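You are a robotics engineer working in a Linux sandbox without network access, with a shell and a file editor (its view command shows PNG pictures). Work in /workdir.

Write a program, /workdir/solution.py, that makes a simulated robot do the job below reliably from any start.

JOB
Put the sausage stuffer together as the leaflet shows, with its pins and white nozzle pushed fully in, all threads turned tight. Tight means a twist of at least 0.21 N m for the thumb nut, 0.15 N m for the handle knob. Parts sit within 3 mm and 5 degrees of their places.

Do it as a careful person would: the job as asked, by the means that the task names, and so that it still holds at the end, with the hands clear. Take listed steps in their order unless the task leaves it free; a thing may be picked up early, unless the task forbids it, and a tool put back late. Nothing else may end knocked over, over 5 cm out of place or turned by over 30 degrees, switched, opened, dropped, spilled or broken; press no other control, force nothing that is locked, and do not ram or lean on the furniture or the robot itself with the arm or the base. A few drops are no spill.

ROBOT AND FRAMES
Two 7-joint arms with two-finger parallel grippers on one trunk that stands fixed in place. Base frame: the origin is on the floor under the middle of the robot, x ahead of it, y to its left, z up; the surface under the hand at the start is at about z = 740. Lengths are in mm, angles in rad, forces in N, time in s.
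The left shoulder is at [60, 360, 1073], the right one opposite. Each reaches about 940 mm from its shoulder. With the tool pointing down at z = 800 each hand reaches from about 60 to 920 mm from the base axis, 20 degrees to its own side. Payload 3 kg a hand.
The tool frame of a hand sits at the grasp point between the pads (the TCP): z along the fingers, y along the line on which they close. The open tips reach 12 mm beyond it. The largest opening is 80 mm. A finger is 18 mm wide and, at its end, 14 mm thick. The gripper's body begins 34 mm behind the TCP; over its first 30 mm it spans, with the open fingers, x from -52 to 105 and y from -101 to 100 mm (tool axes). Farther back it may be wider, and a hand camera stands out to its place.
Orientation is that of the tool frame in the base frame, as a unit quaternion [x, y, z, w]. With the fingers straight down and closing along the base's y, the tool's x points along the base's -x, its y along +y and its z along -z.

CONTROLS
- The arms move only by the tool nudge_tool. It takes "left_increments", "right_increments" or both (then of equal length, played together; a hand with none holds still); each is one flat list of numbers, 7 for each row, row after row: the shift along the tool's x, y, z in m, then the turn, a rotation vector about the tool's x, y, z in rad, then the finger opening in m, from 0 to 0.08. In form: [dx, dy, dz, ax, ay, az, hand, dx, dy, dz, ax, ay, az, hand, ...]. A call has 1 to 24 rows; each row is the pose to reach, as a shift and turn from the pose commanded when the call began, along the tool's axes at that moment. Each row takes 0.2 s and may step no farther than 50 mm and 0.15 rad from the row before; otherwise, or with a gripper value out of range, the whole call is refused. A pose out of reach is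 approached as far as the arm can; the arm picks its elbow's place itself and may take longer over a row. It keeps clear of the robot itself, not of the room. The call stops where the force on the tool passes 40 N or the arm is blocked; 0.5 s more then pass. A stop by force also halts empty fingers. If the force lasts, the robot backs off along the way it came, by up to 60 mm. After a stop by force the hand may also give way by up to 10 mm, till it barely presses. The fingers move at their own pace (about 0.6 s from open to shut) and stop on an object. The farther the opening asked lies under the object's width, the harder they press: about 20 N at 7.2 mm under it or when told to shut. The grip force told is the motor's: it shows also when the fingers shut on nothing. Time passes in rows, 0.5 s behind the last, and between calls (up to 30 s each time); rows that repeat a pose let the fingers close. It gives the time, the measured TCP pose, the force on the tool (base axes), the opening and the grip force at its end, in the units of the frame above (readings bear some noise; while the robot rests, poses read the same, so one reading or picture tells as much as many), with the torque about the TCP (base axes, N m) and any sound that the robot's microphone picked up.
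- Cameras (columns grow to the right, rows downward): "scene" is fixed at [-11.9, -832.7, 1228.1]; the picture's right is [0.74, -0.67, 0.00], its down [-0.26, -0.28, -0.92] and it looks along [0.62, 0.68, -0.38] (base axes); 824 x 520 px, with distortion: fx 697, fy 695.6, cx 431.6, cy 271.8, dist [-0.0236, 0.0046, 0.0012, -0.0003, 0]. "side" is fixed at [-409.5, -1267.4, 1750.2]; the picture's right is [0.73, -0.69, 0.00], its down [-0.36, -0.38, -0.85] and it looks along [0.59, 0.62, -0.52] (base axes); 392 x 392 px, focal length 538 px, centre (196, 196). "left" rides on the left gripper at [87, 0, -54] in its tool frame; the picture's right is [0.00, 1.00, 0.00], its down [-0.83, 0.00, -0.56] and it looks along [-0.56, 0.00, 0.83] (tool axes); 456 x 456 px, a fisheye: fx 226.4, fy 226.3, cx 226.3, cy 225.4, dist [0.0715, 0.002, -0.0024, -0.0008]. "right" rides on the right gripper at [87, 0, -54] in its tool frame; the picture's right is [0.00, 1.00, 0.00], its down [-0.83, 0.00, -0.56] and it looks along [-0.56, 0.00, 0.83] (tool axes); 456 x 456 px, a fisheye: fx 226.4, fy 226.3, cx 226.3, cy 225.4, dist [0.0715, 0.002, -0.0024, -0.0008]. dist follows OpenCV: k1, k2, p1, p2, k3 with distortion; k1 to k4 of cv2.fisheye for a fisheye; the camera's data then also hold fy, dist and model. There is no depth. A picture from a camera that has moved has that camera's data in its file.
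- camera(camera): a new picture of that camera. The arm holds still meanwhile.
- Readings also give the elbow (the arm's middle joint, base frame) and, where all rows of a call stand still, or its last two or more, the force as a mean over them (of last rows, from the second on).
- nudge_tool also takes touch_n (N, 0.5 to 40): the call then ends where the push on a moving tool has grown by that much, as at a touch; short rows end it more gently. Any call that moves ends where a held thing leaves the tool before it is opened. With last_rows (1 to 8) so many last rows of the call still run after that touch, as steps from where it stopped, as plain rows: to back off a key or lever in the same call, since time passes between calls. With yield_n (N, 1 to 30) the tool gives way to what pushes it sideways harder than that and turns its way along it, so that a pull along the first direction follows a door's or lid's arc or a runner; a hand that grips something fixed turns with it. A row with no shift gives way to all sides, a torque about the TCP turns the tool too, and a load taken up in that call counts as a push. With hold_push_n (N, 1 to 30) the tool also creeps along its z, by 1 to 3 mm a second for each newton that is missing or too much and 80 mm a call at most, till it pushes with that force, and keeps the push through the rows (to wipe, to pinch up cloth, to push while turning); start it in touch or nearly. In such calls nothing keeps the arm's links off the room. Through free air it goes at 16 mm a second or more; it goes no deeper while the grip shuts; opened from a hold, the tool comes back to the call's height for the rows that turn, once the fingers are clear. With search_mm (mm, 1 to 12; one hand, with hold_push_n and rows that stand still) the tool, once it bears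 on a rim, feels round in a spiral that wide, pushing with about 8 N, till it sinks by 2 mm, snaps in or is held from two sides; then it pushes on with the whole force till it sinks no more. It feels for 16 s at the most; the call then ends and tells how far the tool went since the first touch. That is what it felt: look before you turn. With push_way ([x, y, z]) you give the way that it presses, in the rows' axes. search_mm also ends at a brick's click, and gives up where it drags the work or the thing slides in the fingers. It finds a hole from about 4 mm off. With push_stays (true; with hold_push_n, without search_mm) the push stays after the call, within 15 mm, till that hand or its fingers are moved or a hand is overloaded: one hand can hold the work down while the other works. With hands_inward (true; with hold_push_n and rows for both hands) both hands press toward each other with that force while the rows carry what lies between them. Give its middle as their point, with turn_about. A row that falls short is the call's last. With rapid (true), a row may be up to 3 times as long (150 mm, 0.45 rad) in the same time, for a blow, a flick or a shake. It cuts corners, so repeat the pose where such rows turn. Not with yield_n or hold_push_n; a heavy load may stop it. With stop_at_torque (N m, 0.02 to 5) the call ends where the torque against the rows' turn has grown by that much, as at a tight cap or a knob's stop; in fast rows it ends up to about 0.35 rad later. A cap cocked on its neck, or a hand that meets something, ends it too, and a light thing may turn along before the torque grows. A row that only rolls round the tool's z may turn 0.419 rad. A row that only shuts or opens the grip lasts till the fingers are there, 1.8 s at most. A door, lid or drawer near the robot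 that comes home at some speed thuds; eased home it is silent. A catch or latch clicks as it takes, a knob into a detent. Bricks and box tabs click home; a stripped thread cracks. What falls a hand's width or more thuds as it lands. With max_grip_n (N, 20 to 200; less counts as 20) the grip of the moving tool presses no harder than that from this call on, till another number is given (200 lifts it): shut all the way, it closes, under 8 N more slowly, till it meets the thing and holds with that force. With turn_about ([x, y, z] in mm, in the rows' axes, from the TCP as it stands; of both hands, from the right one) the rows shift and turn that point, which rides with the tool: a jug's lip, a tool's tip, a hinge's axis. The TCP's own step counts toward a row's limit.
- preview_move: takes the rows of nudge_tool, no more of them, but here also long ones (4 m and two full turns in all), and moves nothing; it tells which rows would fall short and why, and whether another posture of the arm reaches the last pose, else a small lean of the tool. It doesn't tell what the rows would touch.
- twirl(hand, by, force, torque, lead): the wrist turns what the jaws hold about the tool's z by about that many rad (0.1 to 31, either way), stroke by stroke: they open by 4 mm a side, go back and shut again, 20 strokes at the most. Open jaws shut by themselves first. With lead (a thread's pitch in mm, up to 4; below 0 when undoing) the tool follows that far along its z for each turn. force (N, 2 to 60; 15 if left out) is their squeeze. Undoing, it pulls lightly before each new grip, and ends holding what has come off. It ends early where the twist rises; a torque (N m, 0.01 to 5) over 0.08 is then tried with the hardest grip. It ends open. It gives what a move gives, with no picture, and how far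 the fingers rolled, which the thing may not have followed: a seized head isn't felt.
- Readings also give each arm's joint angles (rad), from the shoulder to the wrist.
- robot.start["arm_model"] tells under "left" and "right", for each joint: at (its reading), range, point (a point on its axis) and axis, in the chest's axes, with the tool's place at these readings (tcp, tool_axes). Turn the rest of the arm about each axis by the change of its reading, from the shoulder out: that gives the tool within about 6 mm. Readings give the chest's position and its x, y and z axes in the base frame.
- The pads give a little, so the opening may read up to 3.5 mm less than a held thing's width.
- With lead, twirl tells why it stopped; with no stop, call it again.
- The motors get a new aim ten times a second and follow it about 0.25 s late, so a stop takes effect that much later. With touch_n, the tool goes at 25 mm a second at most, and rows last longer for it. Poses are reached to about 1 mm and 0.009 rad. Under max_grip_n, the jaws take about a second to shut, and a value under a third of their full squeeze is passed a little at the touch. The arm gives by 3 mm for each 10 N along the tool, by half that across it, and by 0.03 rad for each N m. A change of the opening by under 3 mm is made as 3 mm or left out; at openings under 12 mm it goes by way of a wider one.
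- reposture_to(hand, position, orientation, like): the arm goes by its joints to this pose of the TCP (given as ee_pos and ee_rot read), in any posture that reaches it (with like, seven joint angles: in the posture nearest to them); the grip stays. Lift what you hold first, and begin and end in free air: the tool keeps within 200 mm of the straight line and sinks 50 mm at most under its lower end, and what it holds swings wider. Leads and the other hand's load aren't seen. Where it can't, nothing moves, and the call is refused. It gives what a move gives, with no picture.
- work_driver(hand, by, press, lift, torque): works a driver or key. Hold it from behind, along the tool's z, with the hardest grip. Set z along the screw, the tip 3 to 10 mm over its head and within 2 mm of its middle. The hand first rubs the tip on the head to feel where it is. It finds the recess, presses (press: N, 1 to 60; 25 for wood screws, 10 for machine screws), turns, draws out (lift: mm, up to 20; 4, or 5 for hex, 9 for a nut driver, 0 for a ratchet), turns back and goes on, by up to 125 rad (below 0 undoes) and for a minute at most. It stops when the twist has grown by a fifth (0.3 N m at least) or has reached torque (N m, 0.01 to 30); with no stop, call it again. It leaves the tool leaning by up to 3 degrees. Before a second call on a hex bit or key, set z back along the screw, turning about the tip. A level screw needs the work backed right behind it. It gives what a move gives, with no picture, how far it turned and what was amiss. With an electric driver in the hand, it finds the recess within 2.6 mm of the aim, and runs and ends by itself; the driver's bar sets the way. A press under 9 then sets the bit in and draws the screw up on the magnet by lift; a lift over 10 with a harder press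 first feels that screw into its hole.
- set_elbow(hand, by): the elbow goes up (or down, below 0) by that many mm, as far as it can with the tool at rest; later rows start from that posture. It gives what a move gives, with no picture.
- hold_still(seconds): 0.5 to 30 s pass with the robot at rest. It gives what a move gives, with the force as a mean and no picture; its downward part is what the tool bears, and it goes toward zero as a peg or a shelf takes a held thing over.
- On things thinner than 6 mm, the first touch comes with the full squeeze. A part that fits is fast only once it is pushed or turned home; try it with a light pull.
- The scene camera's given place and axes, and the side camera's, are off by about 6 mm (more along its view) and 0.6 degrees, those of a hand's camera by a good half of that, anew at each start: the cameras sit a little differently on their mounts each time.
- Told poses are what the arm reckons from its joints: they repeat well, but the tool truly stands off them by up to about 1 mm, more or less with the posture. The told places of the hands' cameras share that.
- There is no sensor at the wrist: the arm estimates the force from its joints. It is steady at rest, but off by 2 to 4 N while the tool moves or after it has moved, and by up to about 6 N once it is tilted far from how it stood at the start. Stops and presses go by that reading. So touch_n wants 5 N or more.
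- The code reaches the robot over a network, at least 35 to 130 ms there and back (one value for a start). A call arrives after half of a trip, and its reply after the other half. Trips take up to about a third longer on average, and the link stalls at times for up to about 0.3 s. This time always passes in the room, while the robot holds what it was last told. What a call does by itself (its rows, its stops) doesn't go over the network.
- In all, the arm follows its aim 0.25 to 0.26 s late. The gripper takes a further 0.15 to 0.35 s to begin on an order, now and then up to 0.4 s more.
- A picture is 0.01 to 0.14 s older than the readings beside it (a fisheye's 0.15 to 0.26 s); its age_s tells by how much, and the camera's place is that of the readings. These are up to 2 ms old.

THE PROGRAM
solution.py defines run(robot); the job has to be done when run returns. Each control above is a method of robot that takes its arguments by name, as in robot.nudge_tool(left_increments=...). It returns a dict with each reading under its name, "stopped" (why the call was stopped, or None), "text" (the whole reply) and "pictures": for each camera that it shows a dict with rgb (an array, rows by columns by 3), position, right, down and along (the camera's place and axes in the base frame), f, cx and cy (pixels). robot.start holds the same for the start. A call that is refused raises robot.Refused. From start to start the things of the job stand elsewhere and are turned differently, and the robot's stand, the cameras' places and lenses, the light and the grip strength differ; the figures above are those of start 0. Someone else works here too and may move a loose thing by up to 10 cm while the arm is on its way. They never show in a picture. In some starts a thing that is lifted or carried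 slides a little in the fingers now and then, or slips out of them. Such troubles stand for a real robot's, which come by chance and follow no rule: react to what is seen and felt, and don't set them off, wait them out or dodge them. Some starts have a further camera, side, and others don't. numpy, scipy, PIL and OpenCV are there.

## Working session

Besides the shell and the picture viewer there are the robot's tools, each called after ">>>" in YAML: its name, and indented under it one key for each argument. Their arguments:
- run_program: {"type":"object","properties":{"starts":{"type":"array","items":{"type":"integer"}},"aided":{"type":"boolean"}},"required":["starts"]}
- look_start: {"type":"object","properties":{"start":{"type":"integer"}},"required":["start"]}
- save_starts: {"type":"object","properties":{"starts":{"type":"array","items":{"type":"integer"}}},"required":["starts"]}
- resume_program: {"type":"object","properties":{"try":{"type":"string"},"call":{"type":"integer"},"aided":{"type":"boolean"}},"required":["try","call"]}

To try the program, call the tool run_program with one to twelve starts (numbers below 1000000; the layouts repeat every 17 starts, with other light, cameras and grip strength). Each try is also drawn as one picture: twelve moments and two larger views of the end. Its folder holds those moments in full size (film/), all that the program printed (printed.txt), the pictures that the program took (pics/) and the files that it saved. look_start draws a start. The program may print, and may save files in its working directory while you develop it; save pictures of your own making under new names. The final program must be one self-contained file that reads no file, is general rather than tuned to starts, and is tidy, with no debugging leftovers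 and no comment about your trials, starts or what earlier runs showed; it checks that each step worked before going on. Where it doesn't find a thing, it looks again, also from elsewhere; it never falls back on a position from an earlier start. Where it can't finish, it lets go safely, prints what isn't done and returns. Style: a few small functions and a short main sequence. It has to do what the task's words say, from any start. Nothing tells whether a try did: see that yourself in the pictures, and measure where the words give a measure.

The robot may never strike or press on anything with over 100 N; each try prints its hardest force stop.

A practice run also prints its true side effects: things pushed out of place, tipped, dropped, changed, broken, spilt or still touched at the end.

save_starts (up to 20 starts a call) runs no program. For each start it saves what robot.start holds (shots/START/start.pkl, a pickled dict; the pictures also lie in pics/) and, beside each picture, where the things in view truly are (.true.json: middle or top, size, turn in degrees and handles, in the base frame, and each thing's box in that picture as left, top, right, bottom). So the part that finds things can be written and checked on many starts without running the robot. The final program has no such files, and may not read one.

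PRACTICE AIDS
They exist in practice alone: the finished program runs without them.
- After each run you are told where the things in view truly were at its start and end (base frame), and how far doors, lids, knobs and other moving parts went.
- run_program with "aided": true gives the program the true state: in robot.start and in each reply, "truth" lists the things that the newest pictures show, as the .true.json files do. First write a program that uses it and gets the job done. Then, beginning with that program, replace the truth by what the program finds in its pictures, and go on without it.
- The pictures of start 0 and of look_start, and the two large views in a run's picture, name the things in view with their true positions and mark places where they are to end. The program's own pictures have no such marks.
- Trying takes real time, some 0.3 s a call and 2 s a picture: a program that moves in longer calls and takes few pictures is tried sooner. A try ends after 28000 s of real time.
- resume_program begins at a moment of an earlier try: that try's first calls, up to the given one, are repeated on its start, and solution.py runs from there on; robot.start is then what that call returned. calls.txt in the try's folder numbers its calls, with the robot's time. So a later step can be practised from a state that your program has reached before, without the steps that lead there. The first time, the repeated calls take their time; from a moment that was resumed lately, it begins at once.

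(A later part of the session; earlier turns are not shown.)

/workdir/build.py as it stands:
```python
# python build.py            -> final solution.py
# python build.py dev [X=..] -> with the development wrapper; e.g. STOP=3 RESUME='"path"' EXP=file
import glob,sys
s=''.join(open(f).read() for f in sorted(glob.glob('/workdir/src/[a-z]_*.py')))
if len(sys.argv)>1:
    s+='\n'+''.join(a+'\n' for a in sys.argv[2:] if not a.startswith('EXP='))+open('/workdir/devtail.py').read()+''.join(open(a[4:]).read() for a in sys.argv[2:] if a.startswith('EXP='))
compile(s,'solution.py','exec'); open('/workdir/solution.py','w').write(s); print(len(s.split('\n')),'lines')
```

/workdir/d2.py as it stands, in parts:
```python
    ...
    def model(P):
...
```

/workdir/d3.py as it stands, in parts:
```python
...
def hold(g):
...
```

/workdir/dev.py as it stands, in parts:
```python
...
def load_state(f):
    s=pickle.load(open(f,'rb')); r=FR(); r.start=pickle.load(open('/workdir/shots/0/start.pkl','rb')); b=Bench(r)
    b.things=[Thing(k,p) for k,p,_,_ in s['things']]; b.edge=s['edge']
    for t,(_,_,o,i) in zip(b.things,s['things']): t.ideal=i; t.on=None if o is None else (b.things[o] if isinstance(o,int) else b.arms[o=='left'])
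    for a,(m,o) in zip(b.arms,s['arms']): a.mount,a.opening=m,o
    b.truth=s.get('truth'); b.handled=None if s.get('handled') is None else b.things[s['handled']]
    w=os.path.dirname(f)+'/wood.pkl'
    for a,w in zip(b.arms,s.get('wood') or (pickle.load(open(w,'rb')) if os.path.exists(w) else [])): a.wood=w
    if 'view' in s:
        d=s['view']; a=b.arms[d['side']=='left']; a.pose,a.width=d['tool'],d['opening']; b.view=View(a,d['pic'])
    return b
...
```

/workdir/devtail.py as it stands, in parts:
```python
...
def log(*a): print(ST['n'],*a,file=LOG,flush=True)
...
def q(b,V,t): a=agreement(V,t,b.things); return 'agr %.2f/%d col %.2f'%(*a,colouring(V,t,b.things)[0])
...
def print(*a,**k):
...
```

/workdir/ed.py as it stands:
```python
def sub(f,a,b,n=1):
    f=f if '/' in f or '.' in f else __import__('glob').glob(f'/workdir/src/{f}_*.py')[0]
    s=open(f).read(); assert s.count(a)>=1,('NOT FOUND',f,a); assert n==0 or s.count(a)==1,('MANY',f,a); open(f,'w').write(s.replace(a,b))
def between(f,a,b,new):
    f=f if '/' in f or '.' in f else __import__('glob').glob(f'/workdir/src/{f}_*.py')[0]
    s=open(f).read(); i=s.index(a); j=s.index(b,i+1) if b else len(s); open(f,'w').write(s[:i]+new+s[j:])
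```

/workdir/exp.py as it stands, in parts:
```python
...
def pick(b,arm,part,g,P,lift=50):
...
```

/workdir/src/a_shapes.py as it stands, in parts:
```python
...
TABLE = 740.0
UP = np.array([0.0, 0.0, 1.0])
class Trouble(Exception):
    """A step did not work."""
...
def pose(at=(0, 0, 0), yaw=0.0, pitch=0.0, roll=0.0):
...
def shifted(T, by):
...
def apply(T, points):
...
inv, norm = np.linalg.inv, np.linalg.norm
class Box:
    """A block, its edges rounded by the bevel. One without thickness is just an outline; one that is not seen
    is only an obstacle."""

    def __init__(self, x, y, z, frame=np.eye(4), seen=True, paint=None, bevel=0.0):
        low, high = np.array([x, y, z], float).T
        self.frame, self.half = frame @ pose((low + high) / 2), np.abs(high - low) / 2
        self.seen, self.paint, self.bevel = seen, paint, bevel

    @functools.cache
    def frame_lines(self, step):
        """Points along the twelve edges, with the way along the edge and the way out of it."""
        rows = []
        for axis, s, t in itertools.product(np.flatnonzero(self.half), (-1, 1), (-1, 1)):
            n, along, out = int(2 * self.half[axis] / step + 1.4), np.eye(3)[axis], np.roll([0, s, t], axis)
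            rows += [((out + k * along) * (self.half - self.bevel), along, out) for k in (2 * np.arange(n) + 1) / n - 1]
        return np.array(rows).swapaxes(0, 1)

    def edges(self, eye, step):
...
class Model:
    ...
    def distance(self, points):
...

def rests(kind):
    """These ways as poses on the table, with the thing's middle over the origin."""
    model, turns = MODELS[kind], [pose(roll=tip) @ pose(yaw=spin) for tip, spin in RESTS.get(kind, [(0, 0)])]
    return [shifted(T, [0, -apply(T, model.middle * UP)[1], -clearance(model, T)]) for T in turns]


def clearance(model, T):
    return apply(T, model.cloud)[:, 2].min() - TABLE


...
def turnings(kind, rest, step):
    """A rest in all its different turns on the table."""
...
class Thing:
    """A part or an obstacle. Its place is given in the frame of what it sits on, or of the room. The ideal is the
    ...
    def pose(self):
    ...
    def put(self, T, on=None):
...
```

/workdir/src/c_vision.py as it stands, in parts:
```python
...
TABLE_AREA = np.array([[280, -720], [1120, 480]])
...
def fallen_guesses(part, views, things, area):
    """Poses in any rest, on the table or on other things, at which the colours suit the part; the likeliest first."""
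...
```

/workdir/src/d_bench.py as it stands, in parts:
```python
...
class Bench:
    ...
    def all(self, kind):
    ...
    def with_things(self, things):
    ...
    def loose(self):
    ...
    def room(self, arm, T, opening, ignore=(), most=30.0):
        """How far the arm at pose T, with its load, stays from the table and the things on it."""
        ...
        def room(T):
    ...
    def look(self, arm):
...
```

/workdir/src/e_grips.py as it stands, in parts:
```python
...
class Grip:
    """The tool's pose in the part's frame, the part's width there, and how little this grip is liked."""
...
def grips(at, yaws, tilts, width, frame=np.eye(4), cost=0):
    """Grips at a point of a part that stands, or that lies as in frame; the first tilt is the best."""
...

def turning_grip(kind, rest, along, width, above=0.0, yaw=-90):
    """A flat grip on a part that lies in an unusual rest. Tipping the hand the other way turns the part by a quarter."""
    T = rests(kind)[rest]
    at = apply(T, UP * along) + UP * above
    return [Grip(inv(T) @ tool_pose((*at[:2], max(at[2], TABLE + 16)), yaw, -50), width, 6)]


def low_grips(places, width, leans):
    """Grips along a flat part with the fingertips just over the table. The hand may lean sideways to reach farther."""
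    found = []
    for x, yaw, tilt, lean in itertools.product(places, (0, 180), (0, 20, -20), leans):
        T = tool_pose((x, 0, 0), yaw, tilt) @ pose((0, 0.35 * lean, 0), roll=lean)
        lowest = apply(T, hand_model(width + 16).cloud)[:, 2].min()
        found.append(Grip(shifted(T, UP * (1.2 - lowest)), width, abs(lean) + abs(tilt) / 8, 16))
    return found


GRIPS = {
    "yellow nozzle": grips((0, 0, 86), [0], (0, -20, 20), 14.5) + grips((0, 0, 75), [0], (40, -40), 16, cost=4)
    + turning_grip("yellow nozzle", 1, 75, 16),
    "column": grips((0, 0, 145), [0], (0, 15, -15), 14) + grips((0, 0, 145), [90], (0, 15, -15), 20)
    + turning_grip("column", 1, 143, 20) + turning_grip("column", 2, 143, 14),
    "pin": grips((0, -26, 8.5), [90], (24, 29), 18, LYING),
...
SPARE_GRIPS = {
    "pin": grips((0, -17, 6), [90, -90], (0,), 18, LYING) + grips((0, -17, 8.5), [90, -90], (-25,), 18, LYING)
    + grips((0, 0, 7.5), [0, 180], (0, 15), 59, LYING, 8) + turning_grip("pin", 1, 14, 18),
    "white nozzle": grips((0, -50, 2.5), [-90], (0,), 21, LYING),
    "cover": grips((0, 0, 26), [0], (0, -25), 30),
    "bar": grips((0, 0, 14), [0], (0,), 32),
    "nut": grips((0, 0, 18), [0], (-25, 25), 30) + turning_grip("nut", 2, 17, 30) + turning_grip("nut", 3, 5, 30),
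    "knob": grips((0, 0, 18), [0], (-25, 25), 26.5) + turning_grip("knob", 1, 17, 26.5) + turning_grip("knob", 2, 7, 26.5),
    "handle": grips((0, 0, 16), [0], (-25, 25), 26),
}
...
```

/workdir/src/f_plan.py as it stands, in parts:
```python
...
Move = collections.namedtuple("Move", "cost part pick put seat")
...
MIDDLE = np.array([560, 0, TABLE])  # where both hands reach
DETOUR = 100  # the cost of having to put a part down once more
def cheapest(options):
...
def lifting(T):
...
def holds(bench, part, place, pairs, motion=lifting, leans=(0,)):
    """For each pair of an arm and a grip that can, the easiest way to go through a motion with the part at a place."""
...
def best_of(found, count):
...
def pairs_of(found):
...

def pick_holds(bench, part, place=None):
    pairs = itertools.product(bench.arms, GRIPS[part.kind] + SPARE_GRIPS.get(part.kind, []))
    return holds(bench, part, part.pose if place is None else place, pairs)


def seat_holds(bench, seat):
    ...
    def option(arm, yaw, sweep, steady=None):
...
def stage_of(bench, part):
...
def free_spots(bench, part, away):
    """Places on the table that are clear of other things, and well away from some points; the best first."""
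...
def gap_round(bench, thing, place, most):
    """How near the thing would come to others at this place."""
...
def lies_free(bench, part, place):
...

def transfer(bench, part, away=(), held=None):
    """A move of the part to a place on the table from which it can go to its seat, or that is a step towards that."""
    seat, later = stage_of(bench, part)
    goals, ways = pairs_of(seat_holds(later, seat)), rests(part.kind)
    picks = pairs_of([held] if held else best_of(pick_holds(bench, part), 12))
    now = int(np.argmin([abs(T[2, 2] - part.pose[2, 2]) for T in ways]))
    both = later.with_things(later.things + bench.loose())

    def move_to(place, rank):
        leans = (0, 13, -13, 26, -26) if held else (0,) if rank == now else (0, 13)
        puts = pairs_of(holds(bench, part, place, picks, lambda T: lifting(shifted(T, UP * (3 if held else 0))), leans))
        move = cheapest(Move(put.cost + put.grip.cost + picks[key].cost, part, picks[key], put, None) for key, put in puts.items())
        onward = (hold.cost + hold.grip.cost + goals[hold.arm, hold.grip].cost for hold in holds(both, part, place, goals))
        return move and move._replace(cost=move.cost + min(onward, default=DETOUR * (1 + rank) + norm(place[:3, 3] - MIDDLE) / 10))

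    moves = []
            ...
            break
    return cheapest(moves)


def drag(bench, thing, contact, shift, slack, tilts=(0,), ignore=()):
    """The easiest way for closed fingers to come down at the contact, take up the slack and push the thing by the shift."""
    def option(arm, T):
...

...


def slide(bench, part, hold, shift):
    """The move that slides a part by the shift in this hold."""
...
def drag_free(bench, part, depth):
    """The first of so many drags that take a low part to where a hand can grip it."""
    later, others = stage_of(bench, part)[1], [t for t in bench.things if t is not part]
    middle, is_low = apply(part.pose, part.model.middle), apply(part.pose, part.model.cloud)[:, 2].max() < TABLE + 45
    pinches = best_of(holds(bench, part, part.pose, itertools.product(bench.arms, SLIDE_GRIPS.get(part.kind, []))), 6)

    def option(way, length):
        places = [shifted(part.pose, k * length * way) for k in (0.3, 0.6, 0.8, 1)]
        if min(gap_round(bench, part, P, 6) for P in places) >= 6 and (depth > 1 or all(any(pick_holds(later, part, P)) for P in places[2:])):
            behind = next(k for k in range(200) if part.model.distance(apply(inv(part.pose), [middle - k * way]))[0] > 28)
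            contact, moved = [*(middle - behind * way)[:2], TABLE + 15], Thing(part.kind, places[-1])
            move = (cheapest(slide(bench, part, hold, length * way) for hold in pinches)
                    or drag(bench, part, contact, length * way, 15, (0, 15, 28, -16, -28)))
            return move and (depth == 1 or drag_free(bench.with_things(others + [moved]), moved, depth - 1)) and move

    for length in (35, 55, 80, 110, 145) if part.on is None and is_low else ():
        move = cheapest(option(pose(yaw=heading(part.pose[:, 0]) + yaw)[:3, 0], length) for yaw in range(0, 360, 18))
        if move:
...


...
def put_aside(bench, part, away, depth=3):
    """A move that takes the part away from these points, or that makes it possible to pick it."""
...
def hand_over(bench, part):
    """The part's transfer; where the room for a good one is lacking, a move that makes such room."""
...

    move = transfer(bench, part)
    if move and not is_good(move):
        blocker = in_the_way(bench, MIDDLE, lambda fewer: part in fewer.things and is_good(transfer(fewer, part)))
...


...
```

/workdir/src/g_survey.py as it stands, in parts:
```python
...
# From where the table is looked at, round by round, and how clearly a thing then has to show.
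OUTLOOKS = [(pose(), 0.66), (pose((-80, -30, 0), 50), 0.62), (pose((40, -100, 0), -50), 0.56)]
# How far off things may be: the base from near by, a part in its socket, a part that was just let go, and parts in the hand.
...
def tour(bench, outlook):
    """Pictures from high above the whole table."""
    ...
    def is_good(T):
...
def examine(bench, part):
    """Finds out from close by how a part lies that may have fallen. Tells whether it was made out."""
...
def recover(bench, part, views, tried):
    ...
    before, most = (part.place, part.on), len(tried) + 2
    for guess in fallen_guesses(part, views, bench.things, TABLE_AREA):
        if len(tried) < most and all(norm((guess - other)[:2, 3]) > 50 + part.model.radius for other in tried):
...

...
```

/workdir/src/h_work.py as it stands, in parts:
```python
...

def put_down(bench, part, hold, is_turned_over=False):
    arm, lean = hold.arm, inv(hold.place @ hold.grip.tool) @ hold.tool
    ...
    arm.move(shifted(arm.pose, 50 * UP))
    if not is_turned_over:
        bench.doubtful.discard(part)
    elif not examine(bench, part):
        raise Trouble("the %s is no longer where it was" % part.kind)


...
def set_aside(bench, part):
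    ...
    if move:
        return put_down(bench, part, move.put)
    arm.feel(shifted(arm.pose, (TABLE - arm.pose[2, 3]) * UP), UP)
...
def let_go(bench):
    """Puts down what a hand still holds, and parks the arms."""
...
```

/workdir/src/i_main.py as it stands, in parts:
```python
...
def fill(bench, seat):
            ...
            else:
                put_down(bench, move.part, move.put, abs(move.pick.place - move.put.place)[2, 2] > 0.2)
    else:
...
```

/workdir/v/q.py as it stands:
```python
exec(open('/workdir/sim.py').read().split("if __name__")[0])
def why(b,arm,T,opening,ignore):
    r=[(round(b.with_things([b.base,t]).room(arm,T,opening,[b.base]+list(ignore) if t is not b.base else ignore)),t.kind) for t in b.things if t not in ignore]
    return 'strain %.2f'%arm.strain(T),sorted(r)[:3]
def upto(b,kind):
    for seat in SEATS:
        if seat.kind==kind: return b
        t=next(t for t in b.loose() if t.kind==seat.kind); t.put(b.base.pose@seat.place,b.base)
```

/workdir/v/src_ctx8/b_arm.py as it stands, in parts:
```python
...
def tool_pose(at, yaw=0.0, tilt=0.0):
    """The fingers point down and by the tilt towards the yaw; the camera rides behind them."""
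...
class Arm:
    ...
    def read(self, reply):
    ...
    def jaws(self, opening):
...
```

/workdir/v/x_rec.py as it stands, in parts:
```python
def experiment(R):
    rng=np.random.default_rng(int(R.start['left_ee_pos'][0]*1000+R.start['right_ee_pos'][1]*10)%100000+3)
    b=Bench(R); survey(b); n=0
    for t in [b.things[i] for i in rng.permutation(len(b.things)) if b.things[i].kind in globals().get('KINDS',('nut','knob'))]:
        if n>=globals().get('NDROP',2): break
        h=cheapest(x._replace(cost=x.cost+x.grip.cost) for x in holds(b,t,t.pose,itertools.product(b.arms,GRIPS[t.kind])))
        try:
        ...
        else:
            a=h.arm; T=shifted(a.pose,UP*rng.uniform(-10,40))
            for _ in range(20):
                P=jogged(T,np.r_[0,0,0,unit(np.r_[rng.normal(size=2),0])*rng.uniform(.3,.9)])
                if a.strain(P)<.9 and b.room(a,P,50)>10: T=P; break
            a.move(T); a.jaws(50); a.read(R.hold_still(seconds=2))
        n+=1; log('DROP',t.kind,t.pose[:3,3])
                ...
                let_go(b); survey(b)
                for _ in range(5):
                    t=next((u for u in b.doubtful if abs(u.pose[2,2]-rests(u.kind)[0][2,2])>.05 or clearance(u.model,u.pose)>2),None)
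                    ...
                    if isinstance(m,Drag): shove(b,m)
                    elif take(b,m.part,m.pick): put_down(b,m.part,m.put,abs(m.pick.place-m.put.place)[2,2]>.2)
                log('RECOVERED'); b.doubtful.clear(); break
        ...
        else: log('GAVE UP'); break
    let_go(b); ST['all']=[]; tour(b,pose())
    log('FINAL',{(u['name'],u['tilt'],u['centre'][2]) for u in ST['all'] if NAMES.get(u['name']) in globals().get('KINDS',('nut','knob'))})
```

```bash
cd /workdir && export OMP_NUM_THREADS=1 && sed -i "s/b.handled=None if s.get('handled') is None else b.things\[s\['handled'\]\]/b.doubtful={b.things[i] for i in s.get('doubtful',[])}/" dev.py && python build.py && cat > v/p1.py <<'E'
exec(open('/workdir/v/q.py').read())
b=load_state('/workdir/runs/062_start13/e83.pkl'); t=next(iter(b.doubtful)); print(t.pose)
g=SPARE_GRIPS['nut'][-1]; arm=b.arms[1]
for rest in (2,1):
  for lean in (0,13,20,26,-13):
    place=shifted(rests('nut')[rest],(500,50,0)); best=[]
    for s in range(0,360,15):
        P=place@pose(yaw=s); T=P@g.tool@pose(pitch=lean)
        best.append((round(b.with_things([b.base]).room(arm,T,54,[])),round(np.degrees(np.arccos(-T[2,2]))),round(T[2,3]-740)))
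    print(rest,lean,max(best))
E
python v/p1.py
```

```text
1770 lines
[[   1.     -0.05   -0.    539.01]
 [  -0.05   -1.     -0.   -134.71]
 [   0.      0.     -1.    761.6 ]
 [   0.      0.      0.      1.  ]]
2 0 (-34, 40, 15)
2 13 (1, 27, 15)
2 20 (3, 20, 15)
2 26 (4, 14, 15)
2 -13 (-103, 59, 15)
1 0 (-261, 79, 10)
1 13 (-194, 66, 10)
1 20 (-153, 59, 10)
1 26 (-119, 53, 10)
1 -13 (-297, 100, 10)
```

```bash
cd /workdir && export OMP_NUM_THREADS=1 && python - <<'E'
from ed import *
sub('a','''def clearance(model, T):''','''def rest_of(kind, T):
    return int(np.argmin([abs(rest[2, 2] - T[2, 2]) for rest in rests(kind)]))


def clearance(model, T):''')
sub('a','''def rests(kind):''','''@functools.cache
def rests(kind):''')
between('e','def turning_grip(','def low_grips','''def turning_grip(kind, rest, along, width):
    """A flat grip on a part that lies in an unusual rest. Tipping the hand the other way turns the part by a quarter."""
    T = rests(kind)[rest]
    at = apply(T, UP * along)
    return [Grip(inv(T) @ tool_pose((*at[:2], max(at[2], TABLE + 16)), -90, -50), width, 6)]


def head_grips(width):
    """Grips from all sides on a nut or the knob, by which it is turned over step by step."""
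    return [Grip(tool_pose((0, 0, 15 if abs(tilt) < 100 else 9), 0, tilt) @ pose(-4 * UP), width, 3)
            for tilt in (-25, 25, 40, -50, 70, -70, 90, -90, 130, 155, 180)]


''')
between('e','''    "nut": grips((0, 0, 18), [0], (-25, 25)''','''    "handle": grips((0, 0, 16)''','''    "nut": head_grips(30),
    "knob": head_grips(26.5),
''')
sub('f','''def pick_holds(bench, part, place=None):
    pairs = itertools.product(bench.arms, GRIPS[part.kind] + SPARE_GRIPS.get(part.kind, []))
    return holds(bench, part, part.pose if place is None else place, pairs)
''','''def pick_holds(bench, part, place=None, leans=(0,)):
    pairs = itertools.product(bench.arms, GRIPS[part.kind] + SPARE_GRIPS.get(part.kind, []))
    return holds(bench, part, part.pose if place is None else place, pairs, leans=leans)
''')
between('f','def transfer(','def drag(','''def turning_holds(bench, part, rank):
    """The ways of holding the part in which it can be set down in a more usual rest than this one."""
    bare, middle = bench.with_things([Thing("base", pose())]), MIDDLE * [1, 1, 0]
    places = [shifted(T, middle) for rest in rests(part.kind)[:rank] for T in turnings(part.kind, rest, 90)]
    return pairs_of(hold for place in places for hold in pick_holds(bare, part, place, (0, 13)))


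def transfer(bench, part, away=(), held=None):
    """A move of the part to a place on the table from which it can go to its seat, or that is a step towards that."""
    (seat, later), now = stage_of(bench, part), rest_of(part.kind, part.pose)
    goals = [pairs_of(seat_holds(later, seat))] + [turning_holds(bench, part, rank + 1) for rank in range(now)]
    picks, both = pairs_of([held] if held else best_of(pick_holds(bench, part), 12)), later.with_things(later.things + bench.loose())

    def move_to(place, rank):
        leans = (0, 13, -13, 26, -26) if held else (0,) if rank == now else (0, 13)
        puts = pairs_of(holds(bench, part, place, picks, lambda T: lifting(shifted(T, UP * (3 if held else 0))), leans))
        move = cheapest(Move(put.cost + put.grip.cost + picks[key].cost, part, picks[key], put, None) for key, put in puts.items())
        onward = (hold.cost + hold.grip.cost + goals[rank][hold.arm, hold.grip].cost for hold in holds(both, part, place, goals[rank]))
        return move and move._replace(cost=move.cost + 2 * DETOUR * rank + min(onward, default=DETOUR + norm(place[:3, 3] - MIDDLE) / 10))

    moves, spots = [], list(itertools.islice(free_spots(bench, part, away), 60 * bool(picks)))
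    for rank, rest in enumerate(rests(part.kind)[:now + 1]):
        for spot in spots if rank == now or held or picks.keys() & turning_holds(bench, part, rank + 1).keys() else ():
            places = [shifted(T, spot) for T in turnings(part.kind, rest, 30)]
            moves.append(cheapest(move_to(place, rank) for place in places if lies_free(bench, part, place)))
            if sum(move.cost < 2 * DETOUR * rank + 45 for move in moves if move) >= 3:
                return cheapest(moves)
    return cheapest(moves)


''')
sub('f','''    if move and not is_good(move):''','''    if move and not is_good(move) and rest_of(part.kind, part.pose) == 0:''')
sub('h','''    if not is_turned_over:
        bench.doubtful.discard(part)
    elif not examine(bench, part):
        raise Trouble("the %s is no longer where it was" % part.kind)
''','''    if lay_as_usual:
        bench.doubtful.discard(part)
    elif not examine(bench, part):
        raise Trouble("the %s is no longer where it was" % part.kind)
''')
sub('h','def put_down(bench, part, hold, is_turned_over=False):','def put_down(bench, part, hold, lay_as_usual):')
sub('h','return put_down(bench, part, move.put)','return put_down(bench, part, move.put, False)')
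sub('i','abs(move.pick.place - move.put.place)[2, 2] > 0.2','rest_of(seat.kind, move.pick.place) == 0'.replace('seat.kind','move.part.kind'))
sub('v/x_rec.py','abs(m.pick.place-m.put.place)[2,2]>.2','rest_of(m.part.kind,m.pick.place)==0')
sub('g','fallen_guesses(part, views, bench.things, TABLE_AREA)','fallen_guesses(part, views, bench.things, np.maximum(TABLE_AREA, [(bench.edge or 370) - 25, -np.inf]))')
sub('g','(pose((-80, -30, 0), 50), 0.62)','(pose((-80, -80, 0), 50), 0.62)')
E
python build.py && cat > v/p1.py <<'E'
exec(open('/workdir/v/q.py').read())
C=['0/e108','1/e108','2/e81','2/e180','3/e84','3/e360','7/e242','11/e143','12/e83','12/e252','13/e83','0/e422']
for c in C[int(sys.argv[1])::2]:
    b=load_state('/workdir/runs/062_start%s.pkl'%c); t=next(iter(b.doubtful)); s='%s %s r%d:'%(c,t.kind,rest_of(t.kind,t.pose)); t0=time.time()
    for n in range(6):
        if rest_of(t.kind,t.pose)==0: break
        m=hand_over(b,t) or put_aside(b,t,[])
        if not m: s+=' NONE'; break
        if isinstance(m,Drag): s+=' drag %s'%m.thing.kind; m.thing.put(shifted(m.thing.pose,m.shift)); continue
        s+=' %s g%d>r%d c%.0f'%(m.part.kind,(GRIPS[m.part.kind]+SPARE_GRIPS.get(m.part.kind,[])).index(m.pick.grip),rest_of(m.part.kind,m.put.place),m.cost); m.part.put(m.put.place)
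    print(s,'%.0fs'%(time.time()-t0),flush=True)
E
(timeout 560 python v/p1.py 0 & timeout 560 python v/p1.py 1; wait)
```

```text
1787 lines
1/e108 nut r1: handle g0>r0 c6 nut g1>r0 c11 3s
2/e180 knob r1: barrel g12>r0 c1 knob g8>r1 c222 knob g3>r0 c21 6s
0/e108 nut r3: nut g11>r3 c710 nut g11>r3 c707 nut g11>r3 c707 nut g11>r3 c707 nut g11>r3 c707 nut g11>r3 c707 56s
2/e81 knob r1: knob g7>r1 c225 knob g3>r0 c21 3s
3/e84 knob r1: knob g8>r1 c222 knob g3>r0 c21 4s
3/e360 nut r3: nut g11>r3 c710 nut g11>r3 c711 nut g11>r3 c711 nut g11>r3 c711 nut g11>r3 c711 nut g11>r3 c711 64s
11/e143 nut r1: handle g0>r0 c8 nut g2>r0 c8 3s
12/e252 nut r1: NONE 21s
7/e242 nut r3: nut g11>r3 c710 nut g11>r3 c709 nut g11>r3 c709 nut g11>r3 c709 nut g11>r3 c709 nut g11>r3 c709 61s
12/e83 nut r1: drag nut nut g2>r0 c9 11s
0/e422 nut r3: nut g11>r3 c709 nut g11>r3 c709 nut g11>r3 c709 nut g11>r3 c709 nut g11>r3 c709 nut g11>r3 c709 65s
13/e83 nut r3: nut g11>r3 c709 nut g11>r3 c709 nut g11>r3 c709 nut g11>r3 c709 nut g11>r3 c709 nut g11>r3 c709 63s
```

```bash
cd /workdir && export OMP_NUM_THREADS=1 && python - <<'E'
from ed import *
sub('e','15 if abs(tilt) < 100 else 9)','15 if abs(tilt) < 100 else 7.5)')
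between('f','''    def option(way, length):''','''    for length in (35''','''    def option(way, length):
        places = [shifted(part.pose, k * length * way) for k in (0.3, 0.6, 0.8, 1)]
        if min(gap_round(bench, part, P, 6) for P in places) >= gap and (depth > 1 or all(any(pick_holds(later, part, P)) for P in places[2:])):
            behind = next(k for k in range(200) if part.model.distance(apply(inv(part.pose), [middle - k * way]))[0] > 28)
            contacts = [[*(middle - behind * way)[:2], TABLE + height] for height in (15, 31) if TABLE + height < top + 8]
            move = (cheapest(slide(bench, part, hold, length * way) for hold in pinches)
                    or cheapest(drag(bench, part, contact, length * way, 15, (0, 15, 28, -16, -28)) for contact in contacts))
            moved = Thing(part.kind, places[-1])
            return move and (depth == 1 or drag_free(bench.with_things(others + [moved]), moved, depth - 1)) and move

''')
sub('f','''    middle, is_low = apply(part.pose, part.model.middle), apply(part.pose, part.model.cloud)[:, 2].max() < TABLE + 45
''','''    middle, top = apply(part.pose, part.model.middle), apply(part.pose, part.model.cloud)[:, 2].max()
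    gap = gap_round(bench, part, part.pose, 8) - 2
''')
sub('f','if part.on is None and is_low else ()','if part.on is None and top < TABLE + 50 else ()')
E
python build.py;  (timeout 560 python v/p1.py 0 & timeout 560 python v/p1.py 1; wait)
```

```text
1789 lines
1/e108 nut r1: handle g0>r0 c6 nut g1>r0 c11 3s
2/e180 knob r1: barrel g12>r0 c1 knob g8>r1 c222 knob g3>r0 c21 7s
0/e108 nut r3: nut g11>r3 c626 nut g9>r2 c432 nut g8>r1 c208 nut g4>r0 c7 17s
3/e360 nut r3: nut g9>r2 c422 nut g3>r0 c25 9s
2/e81 knob r1: knob g7>r1 c225 knob g3>r0 c21 3s
11/e143 nut r1: handle g0>r0 c8 nut g2>r0 c8 3s
3/e84 knob r1: knob g8>r1 c222 knob g3>r0 c21 4s
12/e252 nut r1: drag nut nut g0>r0 c5 8s
0/e422 nut r3: nut g9>r2 c424 nut g8>r1 c208 nut g4>r0 c7 12s
7/e242 nut r3: nut g11>r3 c624 nut g9>r2 c422 nut g5>r1 c206 nut g0>r0 c6 24s
12/e83 nut r1: drag nut nut g5>r1 c209 nut g2>r0 c7 10s
13/e83 nut r3: nut g9>r2 c425 nut g8>r1 c206 nut g0>r0 c4 16s
```

```bash
cd /workdir && export OMP_NUM_THREADS=1 && python - <<'E'
from ed import *
sub('v/x_rec.py',"""    for t in [b.things[i] for i in rng.permutation(len(b.things)) if b.things[i].kind in globals().get('KINDS',('nut','knob'))]:
        if n>=globals().get('NDROP',2): break
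""","""    for t in [b.things[i] for i in rng.permutation(len(b.things)) if b.things[i].kind in ('nut','knob','pin','bar','cover','handle')]:
        if n>=3: break
        if t.kind in('nut','knob') and n==2 or t.kind not in('nut','knob') and n<2 and rng.random()<.7: continue
""")
sub('v/x_rec.py',"rng.uniform(.3,.9)])","rng.uniform(.3,.9)*(1 if t.kind in('nut','knob') else .3)])")
sub('v/x_rec.py',"a.jaws(50);","a.jaws(h.grip.opening);")
sub('v/x_rec.py',"rng.uniform(-10,40)","rng.uniform(-15,25)")
sub('v/x_rec.py',"for _ in range(5):","for _ in range(7):")
sub('v/x_rec.py',"if NAMES.get(u['name']) in globals().get('KINDS',('nut','knob'))})","if u['tilt']>3 and NAMES.get(u['name'])!='white nozzle'})")
sub('v/x_rec.py',"let_go(b); ST['all']=[]; tour(b,pose())","let_go(b); ST['all']=[]; tour(b,pose()); b.look(b.arms[0])")
sub('v/x_rec.py',"%100000+3","%100000+5")
E
python build.py dev EXP=v/x_rec.py MAXSB=20 MAXCALLS=600 MAXT=2400
cat > v/lr.sh <<'E'
for d in runs/$1_start*; do echo "== ${d#*start}"; grep -v "SURVEY\|  locate\|  held\|feel\|search\|END\|   !!.*\(sound\|heard\|left the tool\)\|unwind\|^ \|^<\|^$\|take True\|take None" $d/log.txt | sed 's/  */ /g; s/agr //; s/true-est//; s/\[ /[/g; s/ cost.*//; s/yaw [-0-9.]* //; s/col [0-9.]*//; s/examine/ex/; s/\.[0-9]\([] ]\)/\1/g; s/nudge_tool.*\]//; s/ True at \[[^]]*\]//; s/\/[0-9]* *\[/ [/; s/from \[[^]]*\] //; s/fill 0/f/; s/stopped: stopped in row.*hand)://; s/; the commanded.*//' | cut -c1-110 | tr '\n' ';'; echo; done
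E
```

```text
1951 lines
```

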